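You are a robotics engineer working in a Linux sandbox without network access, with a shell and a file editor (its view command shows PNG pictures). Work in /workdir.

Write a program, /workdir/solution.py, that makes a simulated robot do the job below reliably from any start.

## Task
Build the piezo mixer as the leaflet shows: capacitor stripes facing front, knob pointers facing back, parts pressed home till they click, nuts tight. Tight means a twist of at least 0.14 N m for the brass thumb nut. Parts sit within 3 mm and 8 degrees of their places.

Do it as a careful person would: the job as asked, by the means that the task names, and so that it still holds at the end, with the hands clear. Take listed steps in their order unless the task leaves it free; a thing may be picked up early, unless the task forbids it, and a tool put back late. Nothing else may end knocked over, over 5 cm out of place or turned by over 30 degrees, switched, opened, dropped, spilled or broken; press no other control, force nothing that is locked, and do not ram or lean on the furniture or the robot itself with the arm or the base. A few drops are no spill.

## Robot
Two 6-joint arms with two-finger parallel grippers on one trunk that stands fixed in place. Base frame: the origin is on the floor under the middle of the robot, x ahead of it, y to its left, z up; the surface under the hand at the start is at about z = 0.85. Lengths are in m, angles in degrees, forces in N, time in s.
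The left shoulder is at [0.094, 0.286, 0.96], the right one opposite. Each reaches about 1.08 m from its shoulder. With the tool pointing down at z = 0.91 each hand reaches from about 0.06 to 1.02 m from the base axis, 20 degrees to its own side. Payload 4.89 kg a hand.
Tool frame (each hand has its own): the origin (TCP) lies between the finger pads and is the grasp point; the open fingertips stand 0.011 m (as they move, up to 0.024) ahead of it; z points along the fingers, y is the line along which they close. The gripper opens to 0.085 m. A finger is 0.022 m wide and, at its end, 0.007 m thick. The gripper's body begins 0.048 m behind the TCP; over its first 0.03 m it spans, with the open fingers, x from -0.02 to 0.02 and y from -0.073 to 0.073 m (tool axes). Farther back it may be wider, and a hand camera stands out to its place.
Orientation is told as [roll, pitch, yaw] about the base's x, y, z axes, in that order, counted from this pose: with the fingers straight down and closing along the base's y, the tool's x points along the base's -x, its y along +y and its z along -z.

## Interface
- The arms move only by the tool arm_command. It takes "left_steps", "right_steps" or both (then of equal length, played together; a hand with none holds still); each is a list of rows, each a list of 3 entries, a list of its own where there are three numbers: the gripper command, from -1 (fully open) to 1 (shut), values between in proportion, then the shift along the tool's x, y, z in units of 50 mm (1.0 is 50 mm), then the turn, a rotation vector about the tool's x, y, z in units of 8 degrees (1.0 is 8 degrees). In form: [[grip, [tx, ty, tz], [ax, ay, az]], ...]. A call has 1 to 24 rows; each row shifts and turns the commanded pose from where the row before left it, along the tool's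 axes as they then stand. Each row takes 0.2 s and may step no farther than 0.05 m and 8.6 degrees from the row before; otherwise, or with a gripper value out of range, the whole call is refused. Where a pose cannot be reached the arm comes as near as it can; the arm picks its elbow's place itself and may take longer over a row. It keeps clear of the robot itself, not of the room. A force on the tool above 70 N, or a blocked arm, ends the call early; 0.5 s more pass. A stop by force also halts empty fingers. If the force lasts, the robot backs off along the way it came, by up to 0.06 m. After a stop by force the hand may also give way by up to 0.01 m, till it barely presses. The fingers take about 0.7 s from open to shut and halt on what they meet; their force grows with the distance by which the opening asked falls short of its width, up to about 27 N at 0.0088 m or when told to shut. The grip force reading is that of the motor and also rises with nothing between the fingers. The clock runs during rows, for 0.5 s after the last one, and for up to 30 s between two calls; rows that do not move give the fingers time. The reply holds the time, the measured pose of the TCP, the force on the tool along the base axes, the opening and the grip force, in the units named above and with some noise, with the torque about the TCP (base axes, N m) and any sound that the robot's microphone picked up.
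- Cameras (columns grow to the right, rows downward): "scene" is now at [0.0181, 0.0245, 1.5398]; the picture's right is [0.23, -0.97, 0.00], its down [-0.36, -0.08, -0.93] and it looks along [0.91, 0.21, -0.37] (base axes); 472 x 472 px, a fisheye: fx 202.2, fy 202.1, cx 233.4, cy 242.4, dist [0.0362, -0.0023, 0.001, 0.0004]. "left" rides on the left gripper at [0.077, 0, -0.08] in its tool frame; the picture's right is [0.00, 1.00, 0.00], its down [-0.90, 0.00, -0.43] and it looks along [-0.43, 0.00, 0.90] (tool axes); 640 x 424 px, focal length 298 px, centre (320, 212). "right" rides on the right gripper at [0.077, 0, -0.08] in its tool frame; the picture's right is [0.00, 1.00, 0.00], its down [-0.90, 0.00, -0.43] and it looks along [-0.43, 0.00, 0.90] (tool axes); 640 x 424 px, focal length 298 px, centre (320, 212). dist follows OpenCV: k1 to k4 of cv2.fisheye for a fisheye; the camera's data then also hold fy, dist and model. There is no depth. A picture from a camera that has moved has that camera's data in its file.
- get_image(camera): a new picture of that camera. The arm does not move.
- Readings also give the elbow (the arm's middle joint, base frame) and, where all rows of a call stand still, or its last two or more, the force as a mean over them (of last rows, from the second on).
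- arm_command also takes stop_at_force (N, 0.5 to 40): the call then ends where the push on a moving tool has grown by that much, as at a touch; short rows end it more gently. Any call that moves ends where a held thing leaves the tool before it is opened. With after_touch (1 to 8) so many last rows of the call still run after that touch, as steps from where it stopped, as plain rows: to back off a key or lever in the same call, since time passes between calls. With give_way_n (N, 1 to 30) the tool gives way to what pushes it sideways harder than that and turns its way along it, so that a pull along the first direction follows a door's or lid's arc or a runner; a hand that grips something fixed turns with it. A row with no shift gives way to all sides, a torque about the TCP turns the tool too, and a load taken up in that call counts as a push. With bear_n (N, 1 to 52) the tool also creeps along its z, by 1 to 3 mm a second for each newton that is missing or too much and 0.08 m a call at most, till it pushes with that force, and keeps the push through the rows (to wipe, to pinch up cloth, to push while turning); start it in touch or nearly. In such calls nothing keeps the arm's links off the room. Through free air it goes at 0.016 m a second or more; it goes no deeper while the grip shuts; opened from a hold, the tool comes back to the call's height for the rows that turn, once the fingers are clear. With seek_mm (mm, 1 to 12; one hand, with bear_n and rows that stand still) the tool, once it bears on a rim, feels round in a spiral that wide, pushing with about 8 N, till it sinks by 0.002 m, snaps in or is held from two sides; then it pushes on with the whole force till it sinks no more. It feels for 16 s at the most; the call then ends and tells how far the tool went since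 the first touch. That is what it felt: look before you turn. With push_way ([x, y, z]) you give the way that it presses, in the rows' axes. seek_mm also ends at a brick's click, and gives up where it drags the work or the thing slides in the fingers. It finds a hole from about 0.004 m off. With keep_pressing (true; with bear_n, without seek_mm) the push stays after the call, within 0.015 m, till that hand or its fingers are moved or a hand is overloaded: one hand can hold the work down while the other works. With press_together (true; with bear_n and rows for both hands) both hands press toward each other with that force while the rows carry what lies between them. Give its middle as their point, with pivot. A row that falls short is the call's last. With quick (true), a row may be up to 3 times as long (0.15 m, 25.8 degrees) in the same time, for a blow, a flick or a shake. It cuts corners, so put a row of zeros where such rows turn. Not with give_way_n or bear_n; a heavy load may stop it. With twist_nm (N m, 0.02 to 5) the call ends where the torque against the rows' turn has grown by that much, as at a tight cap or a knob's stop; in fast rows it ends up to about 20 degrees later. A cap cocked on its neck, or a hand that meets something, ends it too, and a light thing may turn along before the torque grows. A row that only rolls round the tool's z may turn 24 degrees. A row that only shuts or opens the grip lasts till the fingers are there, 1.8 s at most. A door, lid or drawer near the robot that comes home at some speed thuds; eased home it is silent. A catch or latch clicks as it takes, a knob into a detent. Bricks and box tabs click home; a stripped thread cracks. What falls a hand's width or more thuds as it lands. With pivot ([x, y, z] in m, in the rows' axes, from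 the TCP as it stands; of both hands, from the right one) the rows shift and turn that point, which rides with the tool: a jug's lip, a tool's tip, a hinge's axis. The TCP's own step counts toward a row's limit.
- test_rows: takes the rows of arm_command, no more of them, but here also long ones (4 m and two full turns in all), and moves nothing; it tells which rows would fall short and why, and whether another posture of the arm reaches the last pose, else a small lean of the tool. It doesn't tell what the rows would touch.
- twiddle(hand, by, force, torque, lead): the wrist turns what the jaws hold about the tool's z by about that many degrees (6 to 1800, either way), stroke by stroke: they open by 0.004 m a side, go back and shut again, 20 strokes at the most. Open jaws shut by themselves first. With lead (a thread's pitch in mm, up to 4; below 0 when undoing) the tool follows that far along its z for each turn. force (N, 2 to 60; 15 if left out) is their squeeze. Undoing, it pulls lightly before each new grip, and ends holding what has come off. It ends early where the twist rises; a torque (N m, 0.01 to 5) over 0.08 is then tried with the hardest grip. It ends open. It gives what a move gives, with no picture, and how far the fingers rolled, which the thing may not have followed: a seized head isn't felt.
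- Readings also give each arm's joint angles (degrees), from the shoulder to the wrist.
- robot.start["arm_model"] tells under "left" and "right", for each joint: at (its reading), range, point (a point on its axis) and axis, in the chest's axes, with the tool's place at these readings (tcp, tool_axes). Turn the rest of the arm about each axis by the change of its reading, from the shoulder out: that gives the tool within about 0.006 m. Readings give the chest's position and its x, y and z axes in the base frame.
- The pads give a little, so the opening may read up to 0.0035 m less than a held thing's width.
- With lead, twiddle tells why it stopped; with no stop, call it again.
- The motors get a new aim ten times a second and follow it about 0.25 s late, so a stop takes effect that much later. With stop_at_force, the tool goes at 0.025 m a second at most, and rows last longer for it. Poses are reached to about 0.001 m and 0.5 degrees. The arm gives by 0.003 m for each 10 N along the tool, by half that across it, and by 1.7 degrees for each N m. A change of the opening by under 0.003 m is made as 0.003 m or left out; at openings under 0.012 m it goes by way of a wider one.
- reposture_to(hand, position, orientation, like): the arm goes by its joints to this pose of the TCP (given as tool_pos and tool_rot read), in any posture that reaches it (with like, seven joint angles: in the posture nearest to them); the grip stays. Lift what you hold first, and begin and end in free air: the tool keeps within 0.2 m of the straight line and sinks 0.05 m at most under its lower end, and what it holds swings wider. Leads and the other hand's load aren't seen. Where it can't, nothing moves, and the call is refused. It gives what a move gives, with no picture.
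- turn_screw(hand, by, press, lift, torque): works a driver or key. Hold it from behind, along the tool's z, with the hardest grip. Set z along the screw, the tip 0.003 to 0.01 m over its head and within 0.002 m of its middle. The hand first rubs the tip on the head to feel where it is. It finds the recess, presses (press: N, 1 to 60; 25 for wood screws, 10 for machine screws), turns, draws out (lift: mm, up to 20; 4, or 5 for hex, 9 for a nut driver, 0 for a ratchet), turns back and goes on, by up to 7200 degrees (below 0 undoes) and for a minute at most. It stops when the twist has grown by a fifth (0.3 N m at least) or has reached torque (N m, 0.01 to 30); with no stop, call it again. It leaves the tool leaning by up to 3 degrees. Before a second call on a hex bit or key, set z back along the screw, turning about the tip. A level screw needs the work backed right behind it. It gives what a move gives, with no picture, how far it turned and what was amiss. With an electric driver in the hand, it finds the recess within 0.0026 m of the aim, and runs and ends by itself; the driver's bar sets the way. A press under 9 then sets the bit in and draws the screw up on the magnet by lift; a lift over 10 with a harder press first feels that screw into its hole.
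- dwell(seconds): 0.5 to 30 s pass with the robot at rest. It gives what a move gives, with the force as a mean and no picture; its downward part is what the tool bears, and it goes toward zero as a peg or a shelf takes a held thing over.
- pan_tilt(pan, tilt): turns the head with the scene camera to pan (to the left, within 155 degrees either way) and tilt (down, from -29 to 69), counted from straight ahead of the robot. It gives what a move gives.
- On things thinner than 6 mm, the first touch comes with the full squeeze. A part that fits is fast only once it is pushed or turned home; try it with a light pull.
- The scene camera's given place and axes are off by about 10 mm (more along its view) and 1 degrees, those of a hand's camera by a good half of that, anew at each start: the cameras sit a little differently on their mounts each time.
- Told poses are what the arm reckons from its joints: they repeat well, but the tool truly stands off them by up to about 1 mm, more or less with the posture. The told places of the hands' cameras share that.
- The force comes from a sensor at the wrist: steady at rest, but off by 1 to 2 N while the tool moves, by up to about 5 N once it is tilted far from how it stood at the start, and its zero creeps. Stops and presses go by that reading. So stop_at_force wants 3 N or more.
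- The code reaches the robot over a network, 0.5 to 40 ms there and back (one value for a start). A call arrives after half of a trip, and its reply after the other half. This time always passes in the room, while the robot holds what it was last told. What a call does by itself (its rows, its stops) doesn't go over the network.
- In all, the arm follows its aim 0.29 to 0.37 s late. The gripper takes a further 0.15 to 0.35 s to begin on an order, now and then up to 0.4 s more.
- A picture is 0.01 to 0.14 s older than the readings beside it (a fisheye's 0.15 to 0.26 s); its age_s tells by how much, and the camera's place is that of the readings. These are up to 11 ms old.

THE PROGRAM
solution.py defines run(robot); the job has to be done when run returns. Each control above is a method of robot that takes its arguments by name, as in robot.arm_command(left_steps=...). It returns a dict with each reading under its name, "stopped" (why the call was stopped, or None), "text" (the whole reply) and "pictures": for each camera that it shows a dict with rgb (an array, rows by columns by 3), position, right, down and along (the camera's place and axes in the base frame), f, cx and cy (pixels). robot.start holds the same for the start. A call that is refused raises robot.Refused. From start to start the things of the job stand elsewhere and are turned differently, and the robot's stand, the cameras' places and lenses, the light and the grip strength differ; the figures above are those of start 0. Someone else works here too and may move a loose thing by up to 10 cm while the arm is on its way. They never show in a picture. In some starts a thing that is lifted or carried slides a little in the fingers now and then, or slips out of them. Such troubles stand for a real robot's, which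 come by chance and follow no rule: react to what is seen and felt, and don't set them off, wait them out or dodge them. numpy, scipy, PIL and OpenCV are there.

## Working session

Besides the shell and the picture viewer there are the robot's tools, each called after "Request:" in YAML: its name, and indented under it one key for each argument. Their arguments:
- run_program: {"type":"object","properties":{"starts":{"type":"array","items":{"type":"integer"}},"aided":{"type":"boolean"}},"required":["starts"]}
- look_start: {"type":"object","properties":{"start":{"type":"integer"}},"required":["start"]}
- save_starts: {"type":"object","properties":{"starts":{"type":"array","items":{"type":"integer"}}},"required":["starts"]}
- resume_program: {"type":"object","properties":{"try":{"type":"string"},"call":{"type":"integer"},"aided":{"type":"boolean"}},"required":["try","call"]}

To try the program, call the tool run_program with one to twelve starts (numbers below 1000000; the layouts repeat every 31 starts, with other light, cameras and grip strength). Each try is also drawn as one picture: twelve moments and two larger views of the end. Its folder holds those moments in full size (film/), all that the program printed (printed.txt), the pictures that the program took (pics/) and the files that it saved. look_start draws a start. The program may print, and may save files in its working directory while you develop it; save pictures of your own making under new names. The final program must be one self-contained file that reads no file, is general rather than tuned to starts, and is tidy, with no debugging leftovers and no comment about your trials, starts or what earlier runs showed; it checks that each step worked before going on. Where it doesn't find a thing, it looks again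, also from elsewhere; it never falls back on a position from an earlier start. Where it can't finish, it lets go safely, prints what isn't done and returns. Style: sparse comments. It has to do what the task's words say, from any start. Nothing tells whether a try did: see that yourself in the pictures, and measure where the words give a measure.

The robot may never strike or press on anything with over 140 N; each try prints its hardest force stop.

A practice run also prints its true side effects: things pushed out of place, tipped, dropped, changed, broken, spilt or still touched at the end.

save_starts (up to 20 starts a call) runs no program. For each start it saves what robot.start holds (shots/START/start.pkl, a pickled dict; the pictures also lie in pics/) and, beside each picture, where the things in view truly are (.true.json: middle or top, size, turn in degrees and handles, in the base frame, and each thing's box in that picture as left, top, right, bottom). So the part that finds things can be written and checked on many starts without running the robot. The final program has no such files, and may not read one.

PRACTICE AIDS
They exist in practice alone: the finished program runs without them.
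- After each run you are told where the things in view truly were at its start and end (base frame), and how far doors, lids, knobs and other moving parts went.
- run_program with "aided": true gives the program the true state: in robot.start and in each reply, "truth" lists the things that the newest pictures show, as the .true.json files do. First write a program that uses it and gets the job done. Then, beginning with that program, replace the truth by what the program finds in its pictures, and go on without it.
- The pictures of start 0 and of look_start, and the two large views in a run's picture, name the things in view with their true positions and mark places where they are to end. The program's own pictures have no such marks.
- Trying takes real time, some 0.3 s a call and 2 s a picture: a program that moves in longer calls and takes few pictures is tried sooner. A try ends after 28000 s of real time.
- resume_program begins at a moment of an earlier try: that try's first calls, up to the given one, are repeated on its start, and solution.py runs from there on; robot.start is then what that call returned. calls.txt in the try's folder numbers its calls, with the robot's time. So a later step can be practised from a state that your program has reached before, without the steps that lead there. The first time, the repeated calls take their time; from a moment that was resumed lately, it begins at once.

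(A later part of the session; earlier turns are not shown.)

```bash
cd /workdir && cat src/10_kin.py src/15_colour.py src/20_shape.py src/25_parts.py
```

```text
import copy
import functools
import itertools
import math

import cv2
import numpy as np
from scipy.optimize import linear_sum_assignment
from scipy.spatial.transform import Rotation

MM = 0.001
TABLE = 0.85
EX, EY, EZ = np.eye(3)
DOWN = np.diag([-1.0, 1.0, -1.0])
SIDE = {"left": 1, "right": -1}
JOINT_LOW = np.array([-165, -90, 10, 15, 20, -171])
JOINT_HIGH = np.array([165, 107, 158, 240, 160, 171])


class Trouble(Exception):
    """A step didn't go as planned."""


def rot(axis, degrees):
    return cv2.Rodrigues(np.asarray(axis, float) * math.radians(degrees))[0]


def rotvec(R):
    return Rotation.from_matrix(R).as_rotvec(degrees=True)


def unit(v):
    return v / (np.linalg.norm(v, axis=-1, keepdims=True) + 1e-12)


def pose(p=(0, 0, 0), R=None):
    T = np.eye(4)
    T[:3, 3] = p
    if R is not None:
        T[:3, :3] = R
    return T


def inv(T):
    return pose(-T[:3, :3].T @ T[:3, 3], T[:3, :3].T)


def apply(T, points):
    return np.asarray(points) @ T[:3, :3].T + T[:3, 3]


def shifted(T, by):
    T = np.array(T)
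    T[..., :3, 3] += by
    return T


def gap_between(A, B):
    """How far apart two poses are, in m and degrees."""
    return np.linalg.norm(A[:3, 3] - B[:3, 3]), np.linalg.norm(rotvec(A[:3, :3].T @ B[:3, :3]))


def line(A, B, step=0.04, turn=7.5):
    """Poses from A (left out) to B."""
    distance, angle = gap_between(A, B)
    count = max(1, math.ceil(distance / step), math.ceil(angle / turn))
    axis = rotvec(A[:3, :3].T @ B[:3, :3])
    return [pose(A[:3, 3] + t * (B[:3, 3] - A[:3, 3]), A[:3, :3] @ rot(axis, t)) for t in np.arange(1, count + 1) / count]


def dot(a, b):
    return (a * b).sum(-1)


def shoulder(side):
    return np.array([0.06, 0.42 * SIDE[side], 0.96])


def joints_for(side, T):
    """Joint angles (degrees) of tool poses, and whether each lies in range."""
    s = SIDE[side]
    T = np.asarray(T).reshape(-1, 4, 4)
    x, z = T[:, :3, 0], T[:, :3, 2]
    wrist = T[:, :3, 3] - 0.242 * z - shoulder(side)
    r = np.maximum(np.hypot(wrist[:, 0], wrist[:, 1]), 0.135)
    head = np.arctan2(wrist[:, 1], wrist[:, 0]) + s * np.arcsin(0.134 / r)
    out = np.stack([np.cos(head), np.sin(head), 0 * head], 1)
    across = np.cross(EZ, out)
    link = unit(np.cross(z, across))
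    a, b = dot(wrist - 0.1 * link, out), (wrist - 0.1 * link)[:, 2]
    elbow = np.arccos(np.clip((a * a + b * b - 0.425**2 - 0.392**2) / (2 * 0.425 * 0.392), -1, 1))
    lift = np.arctan2(a, b) - np.arctan2(0.392 * np.sin(elbow), 0.425 + 0.392 * np.cos(elbow))
    bend = lift + elbow + np.pi / 2 - np.arctan2(dot(link, out), link[:, 2])
    bend = (bend + 1.35) % (2 * np.pi) - 1.35
    swing = np.pi / 2 + np.arcsin(np.clip(s * dot(z, across), -1, 1))
    spin = s * np.arctan2(dot(np.cross(link, x), z), -dot(link, x))
    q = np.degrees(np.stack([-s * head, lift, elbow, bend, swing, spin], 1))
    return q, ((q > JOINT_LOW) & (q < JOINT_HIGH)).all(1) & (r > 0.2)


def chain(side, q):
    """Tool poses and the corner points of the arm at joint angles."""
    s = SIDE[side]
    q = np.radians(np.asarray(q, float).reshape(-1, 6))
    head = -s * q[:, 0]
    out = np.stack([np.cos(head), np.sin(head), 0 * head], 1)
    across = np.cross(EZ, out)

    def leaning(angle):
        return out * np.sin(angle)[:, None] + EZ * np.cos(angle)[:, None]

    inward = -s * across
    top = shoulder(side) + 0.138 * inward
    elbow = top + 0.425 * leaning(q[:, 1])
    fore = elbow - 0.131 * inward
    fore_end = fore + 0.392 * leaning(q[:, 1] + q[:, 2])
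    knee = fore_end + 0.127 * inward
    link = leaning(q[:, 1] + q[:, 2] + np.pi / 2 - q[:, 3])
    wrist = knee + 0.1 * link
    z = np.cross(across, link) * np.sin(q[:, 4:5]) + inward * np.cos(q[:, 4:5])
    x = -link * np.cos(q[:, 5:]) + s * np.cross(z, link) * np.sin(q[:, 5:])
    T = np.tile(np.eye(4), (len(q), 1, 1))
    T[:, :3] = np.stack([x, np.cross(z, x), z, wrist + 0.242 * z], -1)
    return T, np.stack([top, elbow, fore, fore_end, knee, wrist], 1)


# Colours relative to the mat's: redness, blueness and log brightness, then the lower triangle of their spread.
PAINTS = {
    "mat": (-0.001, 0.001, 0.005, 0.015, 0, 0.013, 0.002, 0.004, 0.132),
    "pad": (0.136, 0.002, -0.569, 0.023, -0.002, 0.017, 0.219, 0.114, 0.422),
    "paper": (0.159, -0.007, 0.686, 0.013, -0.002, 0.013, 0, 0.003, 0.155),
    "black": (0.095, -0.01, -0.617, 0.071, 0.002, 0.035, 0.217, 0.017, 0.356),
    "board": (-0.145, -0.14, -0.489, 0.099, 0.03, 0.024, 0.108, -0.02, 0.256),
    "red": (0.535, -0.017, 0.037, 0.068, -0.003, 0.014, 0.004, 0.004, 0.157),
    "yellow": (0.271, -0.22, 0.427, 0.028, -0.029, 0.026, 0.027, 0.016, 0.161),
    "green": (-0.154, -0.185, -0.172, 0.047, 0.024, 0.023, 0.064, -0.022, 0.154),
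    "blue": (-0.036, 0.214, -0.041, 0.031, -0.019, 0.029, 0.067, 0.026, 0.154),
    "white": (0.16, -0.018, 0.58, 0.024, 0.001, 0.022, 0.085, 0.062, 0.3),
    "steel": (0.083, -0.014, -0.089, 0.064, 0.004, 0.024, 0.303, 0.047, 0.271),
    "brass": (0.25, -0.156, -0.026, 0.064, -0.015, 0.03, 0.16, 0.076, 0.195),
    "teal": (-0.118, -0.002, -0.46, 0.072, 0.003, 0.029, 0.161, 0.244, 0.394),
    "purple": (0.214, 0.102, -0.056, 0.049, 0.025, 0.064, -0.108, -0.168, 0.223),
    "pin": (0.12, -0.015, 0.35, 0.05, 0, 0.02, 0.15, 0, 0.3),
    "lid": (0.15, -0.025, 0.1, 0.035, 0.01, 0.025, 0.1, 0, 0.25),
    "orange": (0.417, -0.128, 0.285, 0.043, -0.02, 0.015, 0.049, -0.005, 0.151),
    "grey": (0.159, -0.007, 0.686, 0.013, -0.002, 0.013, 0, 0.003, 0.155),
    "cream": (0.196, -0.065, 0.805, 0.015, -0.004, 0.014, 0.005, 0.005, 0.16),
    "contacts": (0.151, -0.112, -0.17, 0.06, -0.02, 0.024, 0.089, 0.001, 0.194),
    "pink": (0.31, 0.031, 0.476, 0.016, 0, 0.012, -0.024, -0.012, 0.184),
}
PAINT = {name: index for index, name in enumerate(PAINTS)}
BIN_LOW, BIN_STEP, BINS = np.float32([-0.7, -0.7, -2.4]), np.float32([0.0175, 0.0175, 0.15]), (96, 80, 28)


def likelihoods():
    """Log likelihoods of colour codes: for each paint, and for a pixel that probably shows that paint."""
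    centres = BIN_LOW + BIN_STEP * (np.indices(BINS, np.float32).reshape(3, -1).T + 0.5)
    rows = []
    for numbers in PAINTS.values():
        root = np.zeros((3, 3))
        root[np.tril_indices(3)] = numbers[3:]
        distance = (((centres - numbers[:3]) @ np.linalg.inv(root).T) ** 2).sum(1)
        rows.append(0.075 / root.diagonal().prod() * (1 + distance / 4) ** -3.5)
    rows = np.float32(rows)
    other = 0.1 * rows.mean(0) + 0.02
    return np.log(rows + 0.5 * other), np.log(0.8 * rows + other)


LIKELIHOOD, GROUND = likelihoods()


def disc(radius):
    return cv2.getStructuringElement(cv2.MORPH_ELLIPSE, (2 * radius + 1, 2 * radius + 1))


def mat_tint(rgb):
    """The mat's colour, with green as 1, in a picture that shows much of it."""
    rgb = rgb[rgb[..., 1] > 35] + 1
    ratio = rgb / rgb[:, 1:2]
    ratio = ratio[(np.abs(np.log(ratio) - (-0.5, 0, 0)) < 0.27).all(1)]
    return np.median(ratio, 0) if len(ratio) > 1000 else np.float32([0.6, 1, 1])


def colour_features(rgb, tint):
    """Each pixel's colour relative to that of the mat around it."""
    rgb = cv2.GaussianBlur(rgb, (0, 0), 0.6) / np.float32(tint)
    total = rgb.sum(2) + 25
    chroma, level = (rgb[..., ::2] - rgb[..., 1:2]) / total[..., None], np.log(total)
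    mat = cv2.erode(np.float32(np.abs(chroma).max(2) < 0.04), disc(2))
    small = cv2.resize(np.dstack([mat * level, mat]), None, fx=0.125, fy=0.125, interpolation=cv2.INTER_AREA)
    near = cv2.GaussianBlur(small, (0, 0), 4) + 0.05 * cv2.GaussianBlur(small, (0, 0), 16)
    near += 0.01 * small.mean((0, 1)) + np.float32([1e-4 * level.mean(), 1e-4])
    return np.dstack([chroma, level - cv2.resize(near[..., 0] / near[..., 1], level.shape[::-1])])


def colour_codes(rgb, tint):
    bins = ((colour_features(rgb, tint) - BIN_LOW) / BIN_STEP).astype(np.int32)
    return np.ravel_multi_index(np.moveaxis(bins, 2, 0), BINS, mode="clip").astype(np.int32)


class Solid:
    """A convex prism in mm: an outline in x, y between two heights."""

    def __init__(self, outline, low, high, paint, at=None, seen=True):
        self.outline, self.low, self.high = np.array(outline, float) * MM, low * MM, high * MM
        self.paint, self.seen = paint, seen
        self.at = np.eye(4) if at is None else at
        self.flat = high - low < 0.3

    def moved(self, T):
        twin = copy.copy(self)
        twin.at = T @ self.at
        return twin

    def sides(self):
        a, b = self.outline, np.roll(self.outline, -1, 0)
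        return a, b, unit(np.c_[b[:, 1] - a[:, 1], a[:, 0] - b[:, 0], 0 * a[:, 0]])

    def corners(self):
        return apply(self.at, [(x, y, z) for x, y in self.outline for z in (self.low, self.high)])

    def planes(self):
        a, _, n = self.sides()
        every = 3 if len(a) > 12 else 1
        normals = np.r_[n[::every], [EZ, -EZ]]
        offsets = np.r_[dot(n[:, :2], a)[::every] * (0.97 if every > 1 else 1), self.high, -self.low]
        if every > 1:
            offsets[:-2] += 0.03 * normals[:-2, :2] @ a.mean(0)
        normals = normals @ self.at[:3, :3].T
        planes = np.c_[normals, offsets + normals @ self.at[:3, 3]]
        return planes[np.arange(14) % len(planes)]

    def edges(self, step):
        """Rows of point, direction, both faces' normals, and whether it shows only as an outline."""
        a, b, n = self.sides()
        rows = []

        def add(p, q, n1, n2, only_outline=False):
            count = max(1, round(np.linalg.norm(q - p) / step))
            for t in (np.arange(count) + 0.5) / count:
                rows.append(np.r_[p + t * (q - p), unit(q - p), n1, n2, only_outline])

        for i in range(len(a)):
            add(np.r_[a[i], self.high], np.r_[b[i], self.high], EZ, EZ if self.flat else n[i])
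            if not self.flat:
                add(np.r_[b[i], self.low], np.r_[a[i], self.low], -EZ, n[i])
                add(np.r_[a[i], self.low], np.r_[a[i], self.high], n[i - 1], n[i], n[i - 1] @ n[i] > 0.8)
        rows = np.array(rows)
        rows[:, :12] = (rows[:, :12].reshape(-1, 3) @ self.at[:3, :3].T).reshape(-1, 12)
        rows[:, :3] += self.at[:3, 3]
        return rows

    def skin(self, step):
        """Rows of point, normal and area that cover the surface."""
        a, b, n = self.sides()

        def spread(length):
            count = max(1, round(length / step))
            return (np.arange(count) + 0.5) / count

        rows = []
        if not self.flat:
            every = max(1, min(3, round(step / np.linalg.norm(b[0] - a[0])))) if len(a) > 12 else 1
            for i in range(0, len(a), every):
                along, up = spread(np.linalg.norm(b[i] - a[i])), spread(self.high - self.low)
                area = every * np.linalg.norm(b[i] - a[i]) * (self.high - self.low) / len(along) / len(up)
                rows += [np.r_[a[i] + s * (b[i] - a[i]), self.low + t * (self.high - self.low), n[i], area]
                         for s in along for t in up]
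        corner, size = a.min(0), np.ptp(a, axis=0)
        grid = np.array([corner + size * (s, t) for s in spread(size[0]) for t in spread(size[1])])
        area = size.prod() / len(grid)
        for p in grid[(grid @ n[:, :2].T <= dot(n[:, :2], a)).all(1)]:
            rows.append(np.r_[p, self.high, EZ, area])
            if not self.flat:
                rows.append(np.r_[p, self.low, -EZ, area])
        rows = np.array(rows)
        rows[:, :3], rows[:, 3:6] = apply(self.at, rows[:, :3]), rows[:, 3:6] @ self.at[:3, :3].T
        return rows


def hull(points):
    return cv2.convexHull(np.float32(points))[:, 0]


def box(x, y, width, depth, low, high, paint, **more):
    corners = np.array([(-1, -1), (1, -1), (1, 1), (-1, 1)]) * (width / 2, depth / 2)
    return Solid(corners + (x, y), low, high, paint, **more)


def drum(x, y, across, low, high, paint, corners=None, **more):
    count = corners or (36 if across > 8 else 12)
    turn = (np.arange(count) + 0.5) * 2 * np.pi / count
    outline = np.c_[np.cos(turn), np.sin(turn)] * across / 2 + (x, y)
    return Solid(outline, low, high, paint, **more)


def spot(x, y, across, height, paint):
    return drum(x, y, across, height, height + 0.05, paint)


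def patch(x, y, width, depth, height, paint, **more):
    return box(x, y, width, depth, height, height + 0.05, paint, **more)


class Shape:
    """A rigid thing made of solids, with samples of its edges and of its surface."""

    def __init__(self, solids, edge_step=1.5, skin_step=3.0):
        self.solids = solids
        self.all_corners, self.all_planes = [s.corners() for s in solids], np.float32([s.planes() for s in solids])
        self.corners = [c for s, c in zip(solids, self.all_corners) if not s.flat]
        self.planes = self.all_planes[[not s.flat for s in solids]]
        edges = np.concatenate([s.edges(edge_step * MM) for s in [s for s in solids if s.seen] or solids])
        self.edges = edges[self.depth(edges[:, :3]) > -0.2 * MM]
        skins = [s.skin(skin_step * MM) for s in solids]
        skin_of = np.repeat(np.arange(len(solids)), [len(s) for s in skins])
        self.skin = np.concatenate(skins)
        above = self.skin[:, :3] + 0.02 * MM * self.skin[:, 3:6]
        outside = self.depth(above, self.all_planes) > 0
        self.skin, self.paints = self.skin[outside], np.array([PAINT[s.paint] for s in solids])[skin_of[outside]]
        self.points = self.skin[:, :3]
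        self.outer = np.concatenate(self.corners)
        self.middle = (self.outer.min(0) + self.outer.max(0)) / 2
        self.radius = np.linalg.norm(self.outer - self.middle, axis=1).max()

    def drop_covered_skin(self):
        """Keeps only the surface that is open to the sky."""
        free = ~self.hides(self.points + MM * self.skin[:, 3:6], 10 * EZ)
        self.skin, self.paints = self.skin[free], self.paints[free]

    def depth(self, points, planes=None):
        """Signed distance (never too large) from points to the shape."""
        planes = self.planes if planes is None else planes
        points = np.asarray(points, np.float32)
        nearest = np.full(points.shape[:-1], 1.0, np.float32)
        for p in planes:
            nearest = np.minimum(nearest, (points @ p[:, :3].T - p[:, 3]).max(-1))
        return nearest

    def hides(self, points, eye):
        """Whether the shape lies between each point and the eye."""
        rays = (eye - points).astype(np.float32)
        start = points.astype(np.float32) + unit(rays) * 0.4 * MM
        hidden = np.zeros(len(points), bool)
        aside = np.linalg.norm(np.cross(unit(rays), self.middle - points), axis=1)
        for p in self.planes if (aside < self.radius).any() else ():
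            speed = rays @ p[:, :3].T + 1e-12
            t = (p[:, 3] - 0.05 * MM - start @ p[:, :3].T) / speed
            enter = np.where(speed < 0, t, 0).max(1)
            hidden |= enter < np.where(speed > 0, t, 1).min(1)
        return hidden


# Shapes in mm. The chassis' x runs to the mixer's right, its y to the back; z starts at the table.
COLOURS = ("red", "yellow", "green", "blue")
CHANNEL_X = dict(zip(COLOURS, (-80, -44, -8, 28)))
BOARD, SOCKET_TOP, SLOT_TOP, POST_TOP, STUD_TOP, SHAFT_TOP = 17.6, 25.6, 26.6, 59.6, 71.3, 73.3
CAP_SOCKETS = ((8, 52), (50, 52))
MODULE_SOCKET = (82, 12)
BATTERY_BAY = (-62, 52)
POSTS = ((-117, -62), (117, -62), (117, 62), (-117, 62))
SHAFTS = {**{c: (x, -46) for c, x in CHANNEL_X.items()}, "black": (74, -36)}
ACROSS = pose(R=np.array([EY, EZ, EX]).T)
LENS = pose((0.077, 0, -0.08), np.array([[0, -0.9031, -0.4295], [1, 0, 0], [0, -0.4295, 0.9031]]))


def chassis_solids():
    solids = [box(0, 0, 260, 150, 0, 14, "black"), box(0, 0, 250, 140.3, 16, BOARD, "board"),
              box(0, -73.5, 260, 3, 14, 35, "black")]
    for colour, x in CHANNEL_X.items():
        solids += [box(x, 0, 10.2, 40, BOARD, SLOT_TOP, "black"), patch(x, -27.5, 14, 7, BOARD, colour),
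                   patch(x, 0, 1.8, 30, SLOT_TOP, "black")]
    for x, y in CAP_SOCKETS:
        solids += [box(x, y, 24.2, 24.2, BOARD, SOCKET_TOP, "white")]
        solids += [spot(x, y + dy, 2.3, SOCKET_TOP, "black") for dy in (-5, 5)]
    x, y = MODULE_SOCKET
    solids += [box(x, y, 30.3, 30.3, BOARD, SOCKET_TOP, "white")]
    solids += [spot(x + dx, y + dy, 2.3, SOCKET_TOP, "black") for dx in (-9, 9) for dy in (-9, 9)]
    x, y = BATTERY_BAY
    for end in (-1, 1):
        solids += [box(x + 25.8 * end, y, 2, 31, BOARD, 24.4, "black")]
        solids += [box(x + 20 * end, y + dy, 12, 2, BOARD, 24.4, "black") for dy in (-14.6, 14.6)]
    solids += [box(x + 27.6, y, 1.4, 22, BOARD, 33.6, "steel")]
    for x, y in POSTS:
        solids += [drum(x, y, 11, BOARD, POST_TOP, "brass", 6), drum(x, y, 4.5, POST_TOP, STUD_TOP, "steel")]
    for x, y in SHAFTS.values():
        solids += [box(x, y, 13, 13, BOARD, 49.4, "teal"), drum(x, y, 8, 49.4, 62, "steel"),
                   drum(x, y, 5.8, 62, SHAFT_TOP, "steel"), box(x, -64, 16, 16, BOARD, 33.6, "black")]
    return solids


def panel_solids():
    solids = [box(0, 0, 260.2, 150, 0.4, 2, "grey"), box(0, 6, 53, 29.9, 2, 21.6, "black"),
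              patch(0, 6, 48.3, 26.3, 21.6, "cream")]
    solids += [spot(x, y, 6, 2, "black") for x, y in POSTS]
    solids += [spot(x, y, 10.6, 2, "black") for x, y in SHAFTS.values()]
    return solids + [patch(x, -66, 20, 6, 2, colour) for colour, x in CHANNEL_X.items()]


def battery_solids():
    return [box(-6.8, 0, 31.6, 26.2, 0.1, 16.9, "teal"), box(15.75, 0, 13.5, 26.2, 0.1, 16.9, "white"),
            box(24.5, 0, 3, 18, 5.5, 11.5, "steel", seen=False)]


def capacitor_solids():
    """The stripe faces -y; z starts at the can's foot."""
    arc = [(11 * math.sin(a), -11 * math.cos(a)) for a in np.radians(np.linspace(-32, 32, 5))]
    return [drum(0, 0, 21.2, 0, 24, "purple"), Solid([*arc, (4.5, -7.2), (-4.5, -7.2)], 0.3, 24.9, "white"),
            spot(0, 0, 17.2, 24.9, "lid"),
            drum(0, -5, 1.8, -7, 0, "pin", seen=False), drum(0, 5, 1.8, -7, 0, "pin", seen=False)]


def module_solids():
    pins = [drum(x, y, 1.8, -7, 0, "brass", seen=False) for x in (-9, 9) for y in (-9, 9)]
    return [box(0, 0, 27.7, 27.7, 0.5, 16, "orange"), *pins]


def card_solids(colour):
    """The faces lie along x; z starts at the collar's foot."""
    return [box(0, 0, 11.55, 34, 6.7, 27.85, colour), box(0, 0, 8.5, 38.6, 0, 2.9, "black"),
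            box(0, 0, 1.6, 39, 2.2, 26.8, "board"), box(0, 0, 1.6, 29.4, -7.1, 1, "contacts")]


def nut_solids():
    return [drum(0, 0, 20, 0, 10, "brass"), spot(0, 0, 5.5, 10, "black")]


def knob_solids(colour, across):
    """The pointer faces +y."""
    return [drum(0, 0, across, 0, 14.5, colour), drum(0, 0, across - 1.4, 12, 15.55, colour),
            patch(0, across / 4 - 0.1, 2.5, across / 2 + 0.2, 15.7, "white"), box(0, across / 2 - 0.6, 2.5, 2, 2, 15.6, "white"),
            drum(0, 0, 6, -0.05, 1, "black", seen=False)]


def rack_solids():
    slits = [patch(x, 41.5, 2, 30, 14, "black") for x in (-49.5, -16.5, 16.5, 49.5)]
    return [box(0, 0, 136, 124, 0, 3, "pink"), box(0, -35.5, 136, 53, 3, 14, "pink"), box(0, 41, 136, 42, 3, 14, "pink"), *slits]


def finger_reach(opening):
    """How far the fingertips stand ahead of the TCP."""
    return (np.sqrt(57.5**2 - (opening / MM / 2 - 5.5) ** 2) - 33) * MM


def fingertip_solids(opening):
    half, tip = opening / MM / 2, finger_reach(opening) / MM
    corner = [(6 + 5 * math.cos(a), tip - 5 + 5 * math.sin(a)) for a in np.radians((0, 30, 60, 90))]
    outline = [(-11, tip - 37.5), (11, tip - 37.5), *corner, *[(-x, z) for x, z in corner[::-1]]]
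    upright = pose(R=rot(EX, 90))
    layers = ((half, half + 1.4), (half + 1.4, half + 6.6))
    return [Solid(outline, *sorted((s * a, s * b)), "pad", at=upright) for s in (-1, 1) for a, b in layers]


def finger_solids(opening, shut=None):
    """Both fingers with their links, as they sweep from opening to shut; the first four are the fingertips."""
    shut = opening if shut is None else shut
    inner, half, tip, back = shut / MM / 2, opening / MM / 2, finger_reach(shut) / MM, finger_reach(opening) / MM
    layers = ((11, [(inner, back - 38), (half + 8, back - 38), (half + 7, tip), (inner, tip)]),
              (10, [(half + 6, back - 47), (half + 31, back - 47), (half + 10, back - 13), (half + 6, back - 10)]),
              (14, [(inner, back - 51), (half + 32, back - 57), (half + 31, back - 47), (half + 22, back - 33),
                    (inner, back - 37)]),
              (20, [(6, -90), (62, -90), (max(62, half + 31), -72), (half + 31, back - 54), (inner, back - 50),
                    (6, -70)]))
    return [Solid(hull(np.array(outline) * (s, 1)), -width, width, "pad", at=ACROSS)
            for width, outline in layers for s in (-1, 1)]


def body_solids():
    return [box(0, 0, 60, 76, -142, -68, "pad"), drum(0, 0, 78, -150, -90, "pad"), box(-38, 0, 26, 32, -117, -78, "pad"),
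            box(0, 0, 30, 30, -28, 2, "pad", at=LENS), box(55, 0, 60, 16, -125, -95, "pad")]
```

```bash
cd /workdir && cat src/30_fit.py src/40_find.py
```

```text
RANDOM = np.random.default_rng(0)


def twist_pose(twist):
    return pose(twist[:3], cv2.Rodrigues(np.array(twist[3:], float))[0])


def pose_twist(T):
    return np.r_[T[:3, 3], np.radians(rotvec(T[:3, :3]))]


def adjoint(T):
    R = T[:3, :3]
    return np.block([[R, np.cross(T[:3, 3], R.T).T], [np.zeros((3, 3)), R]])


def spread(mm, degrees):
    """The information matrix of a pose that is known to so many mm and degrees."""
    return np.diag(1 / np.r_[np.ones(3) * mm * MM, np.radians(np.ones(3) * degrees)] ** 2)


class View:
    """A picture of a hand camera."""

    def __init__(self, picture, tool, mount, tint=None):
        self.tool, self.mount = tool, mount
        self.f, self.centre = picture["f"], np.array([picture["cx"], picture["cy"]]) - 0.5
        self.rgb = np.asarray(picture["rgb"], np.float32)
        self.size = np.array(self.rgb.shape[1::-1])
        self.tint = mat_tint(self.rgb) if tint is None else tint
        self.code = colour_codes(self.rgb, self.tint)
        self.hands, self.known = [], []
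        u, v = np.meshgrid(*((np.arange(0.5, n, 2) - c) / self.f for n, c in zip(self.size, self.centre)))
        self.rays = np.float32(np.dstack([u, v, 1 + 0 * u]))

    @property
    def camera(self):
        return self.tool @ self.mount

    def pixels(self, local):
        return local[..., :2] / np.maximum(local[..., 2:], 0.01) * self.f + self.centre

    def project(self, points):
        return self.pixels(apply(inv(self.camera), points))

    def inside(self, px, margin=2):
        return ((px > margin) & (px < self.size - 1 - margin)).all(-1)

    def expect(self, known):
        """Draws known things into the view: they hide what lies behind them, and explain their own colours."""
        self.known = self.hands + known
        nearness = np.maximum(self.rays @ np.float32(self.camera[2, :3] / (TABLE - self.camera[2, 3])), 0.5)
        paint = np.full(nearness.shape, PAINT["mat"], np.uint8)
        for shape, T in self.known:
            into = inv(self.camera) @ T
            normals = shape.all_planes[..., :3] @ into[:3, :3].T
            offsets = shape.all_planes[..., 3] + normals @ into[:3, 3]
            for solid, corners, n, d in zip(shape.solids, shape.all_corners, normals, offsets):
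                local = apply(into, corners)
                px = self.pixels(local) / 2 if local[:, 2].min() > 0 else np.array([(0, 0), self.size])
                (u0, v0), (u1, v1) = np.clip([px.min(0), px.max(0) + 2], 0, self.size // 2).astype(int)
                if u1 > u0 and v1 > v0 and local[:, 2].max() > 0 and (d < 0).any():
                    window = np.s_[v0:v1, u0:u1]
                    crossing = np.tensordot(np.float32(n / (d + 1e-12)[:, None]), self.rays[window], (1, 2))
                    entry = crossing[d < 0].min(0)
                    front = (entry > crossing[d >= 0].max(0)) & (entry > nearness[window])
                    nearness[window][front], paint[window][front] = entry[front], PAINT[solid.paint]
        self.depth, self.paint = (cv2.resize(a, self.size, interpolation=cv2.INTER_NEAREST) for a in (1 / nearness, paint))
        ground = GROUND[self.paint, self.code]
        self.ground = np.where(cv2.dilate(self.paint, disc(2)) > 0, cv2.dilate(ground, disc(2)), ground)

    def evidence(self, shape, poses):
        """For each pose: the log odds of the shape's colours, summed over its pixels, and how many of these show."""
        poses = np.float32(poses).reshape(-1, 4, 4)
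        skin, to_camera = np.float32(shape.skin), np.float32(inv(self.camera)) @ poses
        turn = to_camera[:, :3, :3].transpose(0, 2, 1)
        local = skin[:, :3] @ turn + to_camera[:, None, :3, 3]
        depth = np.maximum(local[..., 2], 0.01)
        area = np.maximum(-np.einsum("npk,npk->np", skin[:, 3:6] @ turn, local), 0) * skin[:, 6] * self.f**2 / depth**3
        u, v = ((local[..., k] / depth * self.f + (self.centre[k] + 0.5)).astype(np.int32) for k in (0, 1))
        shown = (u >= 0) & (u < self.size[0]) & (v >= 0) & (v < self.size[1])
        pixel = (v * self.size[0] + u) * shown
        area *= shown & (depth < self.depth.take(pixel) + 6 * MM)
        odds = LIKELIHOOD.take(shape.paints * LIKELIHOOD.shape[1] + self.code.take(pixel)) - self.ground.take(pixel)
        return (np.clip(odds, -2, 2) * area).sum(1), area.sum(1)

    def edge_samples(self, shape, T):
        """Indices of the shape's edge samples that this view shows."""
        to_camera = inv(self.camera) @ T
        eye = inv(to_camera)[:3, 3]
        rows = shape.edges
        ray = unit(eye - rows[:, :3])
        first, second = dot(ray, rows[:, 6:9]), dot(ray, rows[:, 9:12])
        shown = np.where(rows[:, 12] > 0, first * second < 0, np.maximum(first, second) > 0.12)
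        local = apply(to_camera, rows[:, :3])
        index = np.flatnonzero(shown & self.inside(self.pixels(local), 4) & (local[:, 2] > 0.03))
        for other, at in [(shape, T), *self.known]:
            into = inv(at) @ T
            index = index[~other.hides(apply(into, rows[index, :3]), apply(into, eye))]
        return index

    def profiles(self, shape, T, index, reach):
        """Across edge samples: steps in pixels, the edge strength at each, and the steps that a twist of the shape makes."""
        to_camera = inv(self.camera) @ T
        rows = shape.edges[index]
        local = apply(to_camera, rows[:, :3])
        px = self.pixels(local)
        along = unit(self.pixels(local + 1e-4 * rows[:, 3:6] @ to_camera[:3, :3].T) - px)
        normal = along[:, ::-1] * (1, -1)
        steps = np.arange(-2 * math.ceil(reach + 1.5), 2 * math.ceil(reach + 1.5) + 1) / 2
        across = px[:, None] + steps[:, None] * normal[:, None]
        colour = sum(cv2.remap(self.rgb, np.float32(across + s * along[:, None]), None, cv2.INTER_LINEAR) for s in (-1, 0, 1))
        ahead, behind = colour[:, 4:] + colour[:, 3:-1], colour[:, 1:-3] + colour[:, :-4]
        strength = np.linalg.norm(ahead - behind, axis=2) / (30 + 0.014 * (ahead + behind).sum(2))
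        slope = np.c_[normal, -dot(normal, local[:, :2]) / local[:, 2]] * self.f / local[:, 2:]
        return steps[3:-3], strength, np.c_[slope, np.cross(local, slope)] @ adjoint(to_camera)

    def equations(self, shape, T, index, reach):
        """Normal equations for a twist of the shape, and how many of its edge samples lie on edges of the picture."""
        if len(index) < 8:
            return np.zeros((6, 6)), np.zeros(6), 0.0
        steps, strength, slopes = self.profiles(shape, T, index, 2 * reach)
        merit = ridges(strength) * np.exp(-0.5 * (steps / reach) ** 2)
        best = merit.argmax(1)
        before, peak, after = (strength[np.arange(len(best)), best + k] for k in range(3))
        offset = steps[best] + 0.25 * np.clip((before - after) / (before - 2 * peak + after - 1e-6), -1, 1)
        weight = (merit.max(1) > 0) * peak**2 / (peak**2 + 1)
        found = weight @ np.exp(-0.5 * (offset / 0.8) ** 2)
        weight *= min(1, 60 / len(index)) / (1 + (offset / (0.6 * reach)) ** 2) ** 2
        return slopes.T * weight @ slopes, slopes.T @ (weight * offset), found


def ridges(strength):
    before, peak, after = strength[:, :-2], strength[:, 1:-1], strength[:, 2:]
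    return ((peak >= before) & (peak > after)) * peak / (peak + 1.8)


def fit_edges(views, shape, T, prior, reaches=(3, 2, 1.2, 0.8), anchor=None):
    """Refines a pose; prior tells how well the anchor (T itself if none) is known, in the shape's axes."""
    anchor = T if anchor is None else anchor
    for reach in reaches:
        samples = [view.edge_samples(shape, T) for view in views]
        for _ in range(3):
            H, g, found = map(sum, zip(*(view.equations(shape, T, index, reach) for view, index in zip(views, samples))))
            T = T @ twist_pose(np.linalg.solve(H + prior, g - prior @ pose_twist(inv(anchor) @ T)))
    return T, found / max(1, sum(map(len, samples)))


def leaps(views, shape, T, prior, count=4):
    """A few poses about T, within what prior allows, that lay many of the shape's edges on those of the pictures."""
    root, tables, slopes = np.linalg.cholesky(np.linalg.inv(prior)), [], []
    for view in views:
        index = view.edge_samples(shape, T)
        if len(index) >= 8:
            _, strength, slope = view.profiles(shape, T, index[::1 + len(index) // 400], 30)
            tables.append(cv2.GaussianBlur(ridges(strength), (11, 1), 2) * 5)
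            slopes.append(slope @ root)
    if not tables:
        return [T]
    table, slope = np.concatenate(tables), np.float32(np.concatenate(slopes))
    middle = table.shape[1] // 2

    def merit(draws):
        columns = np.clip(2 * np.float32(draws) @ slope.T + (middle + 0.5), 0, 2 * middle).astype(np.int32)
        return table.take(columns + table.shape[1] * np.arange(len(table))).mean(-1) - 0.006 * dot(draws, draws)

    draws = RANDOM.standard_normal((4000, 6)) * 1.2
    draws = draws[np.argsort(-merit(draws))[:40]]
    for scale in (0.3, 0.15, 0.08):
        family = draws[:, None] + scale * np.r_[np.zeros((1, 6)), RANDOM.standard_normal((30, 6))]
        draws = family[np.arange(len(draws)), merit(family).argmax(1)]
    chosen = []
    for draw in draws[np.argsort(-merit(draws))]:
        if all(np.std(slope @ (draw - other)) > 1 for other in chosen):
            chosen.append(draw)
    return [T @ twist_pose(root @ draw) for draw in chosen[:count]]


def rough_mount(view, tips):
    """The camera's place on the hand that lays the fingertips' edges on those in its picture."""
    index = view.edge_samples(tips, view.tool)[::2]
    local = apply(inv(LENS), tips.edges[index, :3])
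    along = unit(view.pixels(local + 1e-4 * tips.edges[index, 3:6] @ LENS[:3, :3]) - view.pixels(local))
    grey = cv2.GaussianBlur(np.log(view.rgb.mean(2) + 20), (0, 0), 1.0)
    gradient = np.dstack([cv2.Sobel(grey, -1, 1, 0), cv2.Sobel(grey, -1, 0, 1)]) / 8
    gradient /= np.linalg.norm(gradient, axis=2, keepdims=True) + 0.03
    best = np.zeros(3)
    for reach, step in ((15, 1.0), (1, 0.25)):
        axis = np.arange(-reach, reach + step, step) * MM
        shifts = best + np.stack(np.meshgrid(axis, axis, axis), -1).reshape(-1, 3)
        px = view.pixels(local - shifts[:, None]).astype(np.float32)
        found = cv2.remap(gradient, px, None, cv2.INTER_LINEAR)
        best = shifts[np.abs(dot(found, along[:, ::-1] * (1, -1))).mean(1).argmax()]
    return LENS @ pose(best)


SPINS = np.array([pose(R=rot(EZ, angle)) for angle in range(0, 360, 4)])


class Form:
    """What a kind of thing looks like, and how it can lie: turned by one of rests, the usual one first."""

    def __init__(self, solids, paint, step, rests=(np.eye(3),), spin=0, yaw=1, stand=0, by_marks=None):
        self.shape, self.sketch = Shape(solids, min(2, step / 2), step / 2), Shape(solids, 99, step)
        self.paint, self.rests = PAINT[paint], rests
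        self.spin, self.yaw, self.stand, self.by_marks = spin, yaw, stand * MM, by_marks
        self.middle, self.radius = self.shape.middle, self.shape.radius
        self.large = self.radius > 0.05
        if self.large:
            self.shape.drop_covered_skin()
            self.sketch.drop_covered_skin()
        self.body = Shape([s for s in solids if s.seen], 99, 1.5 * step).points
        self.details = Shape([s for s in solids if not s.seen], 99, 1) if spin else None
        main = self.sketch.skin[self.sketch.paints == self.paint]
        self.area, self.heart = main[:, 6].sum() / (1.5 if self.large else 3), main[:, :3].mean(0)

    def gap(self, poses, ground):
        """How far the thing is above the table, or above the relief of what lies there; pins may sink into that."""
        poses = np.reshape(poses, (-1, 4, 4))
        gap = (poses[:, 2, :3] @ self.shape.outer.T).min(1) + poses[:, 2, 3] - TABLE
        if ground is None:
            return gap
        points = self.body @ poses[:, :3, :3].transpose(0, 2, 1) + poses[:, None, :3, 3]
        inner = 0.85 * points + 0.15 * points.mean(1, keepdims=True)
        return np.minimum(gap, (points[..., 2] - ground.under(inner, 0)).min(1))

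    def rested(self, poses, ground=None, level=True):
        """The poses set on the ground; those that aren't level may stay a little above it."""
        gap = self.gap(poses, ground)
        return shifted(poses, ((self.stand if level else np.clip(gap, 0, 2 * self.stand + 4 * MM)) - gap)[:, None] * EZ)

    def at(self, centres, turns):
        poses = np.tile(np.eye(4), (len(turns), 1, 1))
        poses[:, :3, :3], poses[:, :3, 3] = turns, centres - turns @ self.middle
        return poses

    def lying(self, point, rests, step, ground=None):
        """Level poses at a point, at every so many degrees."""
        turns = np.array([rot(EZ, yaw) @ rest for rest in rests for yaw in range(0, 360, step)])
        return self.rested(self.at(point, turns), ground)

    def play(self, mm, degrees, level):
        """How far a pose may be off: mm and degrees along the base's axes, then degrees about its own axis."""
        free, tilt = not level or self.stand > 0, min(degrees, 0.1 * mm / self.radius)
        return np.array([mm, mm, free * min(mm, 3 + 7 * self.large), free * tilt, free * tilt, self.yaw * degrees, 2 * self.spin * degrees])

    def settled(self, T, ground):
        """The pose set level on the ground if it nearly is, and whether it is."""
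        up = T[2, :3]
        level = max([*np.eye(3), *-np.eye(3), self.spin * unit(up * (1, 1, 0))], key=up.dot)
        upright = self.at(apply(T, self.middle), (T[:3, :3] @ Rotation.align_vectors(up, level)[0].as_matrix())[None])
        if level @ up > math.cos(math.radians(6)) and abs(self.gap(upright, ground)[0] - self.stand) < 3 * MM:
            return self.rested(upright, ground)[0], True
        return T, False


def evidence(views, shape, poses):
    return sum(np.array(view.evidence(shape, poses)) for view in views)


def likeness(views, form, T):
    """The mean log odds of a thing's pixels, from -2 to 2, and their number."""
    odds, area = evidence(views, form.shape, T)[:, 0]
    return odds / (area + 20), area


def quality(views, form, T, found):
    return found + 0.2 * likeness(views, form, T)[0]


def climb(views, form, seeds, play, ground=None):
    """The pose that best explains the colours, and its log odds; play gives the first steps, as Form.play does."""
    poses, value = seeds, evidence(views, form.sketch, seeds)[0]
    for keep, scale in ((24, 1), (16, 0.8), (10, 0.6), (6, 0.4), (3, 0.3), (2, 0.2), (1, 0.12), (1, 0.07)):
        best = np.argsort(-value)[:keep]
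        poses, value = poses[best], value[best]
        parents = np.repeat(poses, 240 // keep, 0)
        noise = RANDOM.standard_normal((len(parents), 7)) * play * scale
        turn, spin = (Rotation.from_rotvec(v, degrees=True).as_matrix() for v in (noise[:, 3:6], noise[:, 6:] * EZ))
        centres = parents[:, :3, :3] @ form.middle + parents[:, :3, 3] + MM * noise[:, :3]
        children = form.at(centres, turn @ parents[:, :3, :3] @ spin)
        if ground is not None:
            children = form.rested(children, ground, level=play[2] == 0)
        values = np.c_[value, evidence(views, form.sketch, children)[0].reshape(len(poses), -1)]
        family = np.concatenate([poses[:, None], children.reshape(len(poses), -1, 4, 4)], 1)
        poses, value = family[np.arange(len(poses)), values.argmax(1)], values.max(1)
    return poses[0], value[0]


def information(form, T, play, axes=np.eye(3)):
    """A play as climb takes it, as an information matrix in the thing's axes."""
    into = adjoint(inv(T) @ pose(apply(T, form.middle), axes))
    covariance = into @ np.linalg.inv(spread(np.maximum(play[:3], 0.05), np.maximum(play[3:6], 0.03))) @ into.T
    covariance[5, 5] += math.radians(play[6]) ** 2
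    return np.linalg.inv(covariance)


def sightings(views, form):
    """Points where the views show patches of a thing's main colour, the best first."""
    found = []
    for view in views:
        odds = LIKELIHOOD[form.paint].take(view.code) - view.ground
        mask = (odds > 1) & (view.depth < 0.6) & ~np.isin(view.paint, (PAINT["pad"], PAINT["paper"]))
        mask = cv2.morphologyEx(np.uint8(mask), cv2.MORPH_OPEN, np.ones((2, 2), np.uint8))
        count, label, _, centres = cv2.connectedComponentsWithStats(cv2.dilate(mask, disc(3)))
        for area, centre in zip(np.bincount(label[mask > 0], minlength=count)[1:], centres[1:]):
            ray = view.camera[:3, :3] @ np.r_[(centre - view.centre) / view.f, 1]
            depth = view.depth[int(centre[1]), int(centre[0])] - 0.01 / max(-ray[2], 0.1)
            share = area * (depth / view.f) ** 2 / form.area
            if 0.06 < share < 3 and unit(ray)[2] < -0.5:
                found.append((abs(math.log(share)), view.camera[:3, 3] + depth * ray))
    points = []
    for _, point in sorted(found, key=lambda f: f[0]):
        if all(np.linalg.norm(point - other) > form.radius for other in points):
            points.append(point)
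    return points


def pose_near(views, form, point, ground=None):
    """The likeliest pose of a thing whose main colour shows at a point, and whether it rests level."""
    step = 0.2 * form.radius / MM
    flat, free = form.play(step, 10, True) * (1, 1, 0, 0, 0, 1, 1), form.play(step, 12, False)
    tries = []
    for rank, (_, rests) in enumerate(itertools.groupby(form.rests, lambda rest: round(rest[2, 2]))):
        seeds = form.lying(point, list(rests), 20)
        seeds = form.rested(shifted(seeds, seeds[:, :3, :3] @ (form.middle - form.heart)), ground)
        tries.append((*climb(views, form, seeds, flat, ground), 0.06 * rank))
    if ground is not None or form.stand:
        turns = Rotation.random(600, RANDOM)
        if form.large:
            turns = Rotation.from_euler("zyx", RANDOM.normal(0, (360, 10, 10), (600, 3)), degrees=True)
        tumbled = form.at(point + RANDOM.normal(0, step * MM, (600, 3)), turns.as_matrix())
        for seeds in (np.array([T for T, _, _ in tries]), form.rested(tumbled, ground, level=False)):
            T, _ = climb(views, form, seeds, free, ground)
            tries.append((*climb(views, form, T[None], free / 2, ground), 0.15))
    most, fits = max(abs(value) for _, value, _ in tries) + 1, []
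    for T, value, handicap in sorted(tries, key=lambda t: -t[1])[:3]:
        T, level = form.settled(T, ground)
        T, found = refit(views, form, T, form.play(2, 3, level))
        fits.append((found + value / most - handicap, T, level))
    return max(fits, key=lambda fit: fit[0])[1:]


def refit(views, form, T, play, axes=np.eye(3), any_spin=False):
    """The pose near T that best fits the pictures' edges and colours, and the share of its edges that are found."""
    prior = information(form, T, play, axes)

    def merit(fit):
        off = pose_twist(inv(T) @ fit[0])
        return quality(views, form, *fit) - 0.008 * off @ prior @ off

    fits = [fit_edges(views, form.shape, at, prior, (1.5, 0.8), T) for at in leaps(views, form.shape, T, prior)]
    best = max(fits, key=merit)
    if any_spin and form.spin:
        turned = best[0] @ SPINS[evidence(views, form.shape, best[0] @ SPINS)[0].argmax()]
        best = max(best, refit(views, form, turned, play * np.r_[[0.4] * 6, 1], axes), key=lambda fit: quality(views, form, *fit))
    return (form.by_marks(views, best[0]), best[1]) if any_spin and form.by_marks else best


def pointed(radius, views, T):
    """A knob's pose turned to where its white pointer is, if the views show that on its top."""
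    strip = np.array([(x, y * radius, 15.7) for x in np.linspace(-4, 4, 33) for y in np.linspace(0.15, 0.85, 12)]) * MM
    turns = T @ np.array([pose(R=rot(EZ, angle)) for angle in range(360)])
    lines = [np.zeros(360)]
    for white in whiteness(views, np.array([apply(turn, strip) for turn in turns]), T[:3, 2]):
        white = white.reshape(360, 33, 12)
        rise = white[:, 3:] - white[:, :-3]
        ridge = rise[:, :-10] - rise[:, 10:]
        lines.append((ridge.mean(2) - 0.5 * ridge.std(2)).max(1))
    best = max(lines, key=np.max)
    return turns[best.argmax()] if best.max() > 50 else T


def print_up(views, T):
    """The battery's pose, turned over if the views show that its print is on the other side."""
    label = np.array([[(x, y, 17) for x in range(-18, 5, 2)] for y in range(-5, 6)]) * MM

    def printed(at):
        samples = whiteness(views, apply(at, label), at[:3, 2])
        dbg("  print", [np.diff(np.log(white + 20)).std().round(2) for white in samples])
        return max([np.diff(np.log(white + 20)).std() - 0.07 for white in samples], default=0)

    return max(T, T @ pose(17 * MM * EZ, rot(EX, 180)), key=printed)


def whiteness(views, points, normal):
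    """How white a grid of points on a face is, for each view that has it in plain sight."""
    samples = []
    for view in views:
        local = apply(inv(view.camera), points)
        px = np.float32(view.pixels(local))
        free = view.inside(px) & (cv2.remap(view.depth, px, None, cv2.INTER_NEAREST) > local[..., 2] - 6 * MM)
        if free.mean() > 0.97 and unit(view.camera[:3, 3] - points[0, 0]) @ normal > 0.4:
            samples.append(cv2.remap(view.rgb.min(2), px, None, cv2.INTER_LINEAR))
    return samples


def right_way_round(views, form, T, play):
    """Refines the pose of a round thing that lies on its side; its small details tell which end is which."""
    fits, heart = [], form.heart * EZ
    for angle in (0, 180):
        at, found = refit(views, form, T @ pose(heart, rot(EX, angle)) @ pose(-heart), play, any_spin=True)
        odds, area = evidence(views, form.details, at @ SPINS)
        best = (evidence(views, form.shape, at @ SPINS)[0] + 3 * odds).argmax()
        fits.append((found + 0.2 * odds[best] / (area[best] + 5), at @ SPINS[best]))
        dbg("  end", f"f{found:.2f} pins {odds[best] / (area[best] + 5):.2f}")
    return max(fits, key=lambda fit: fit[0])[1]
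```

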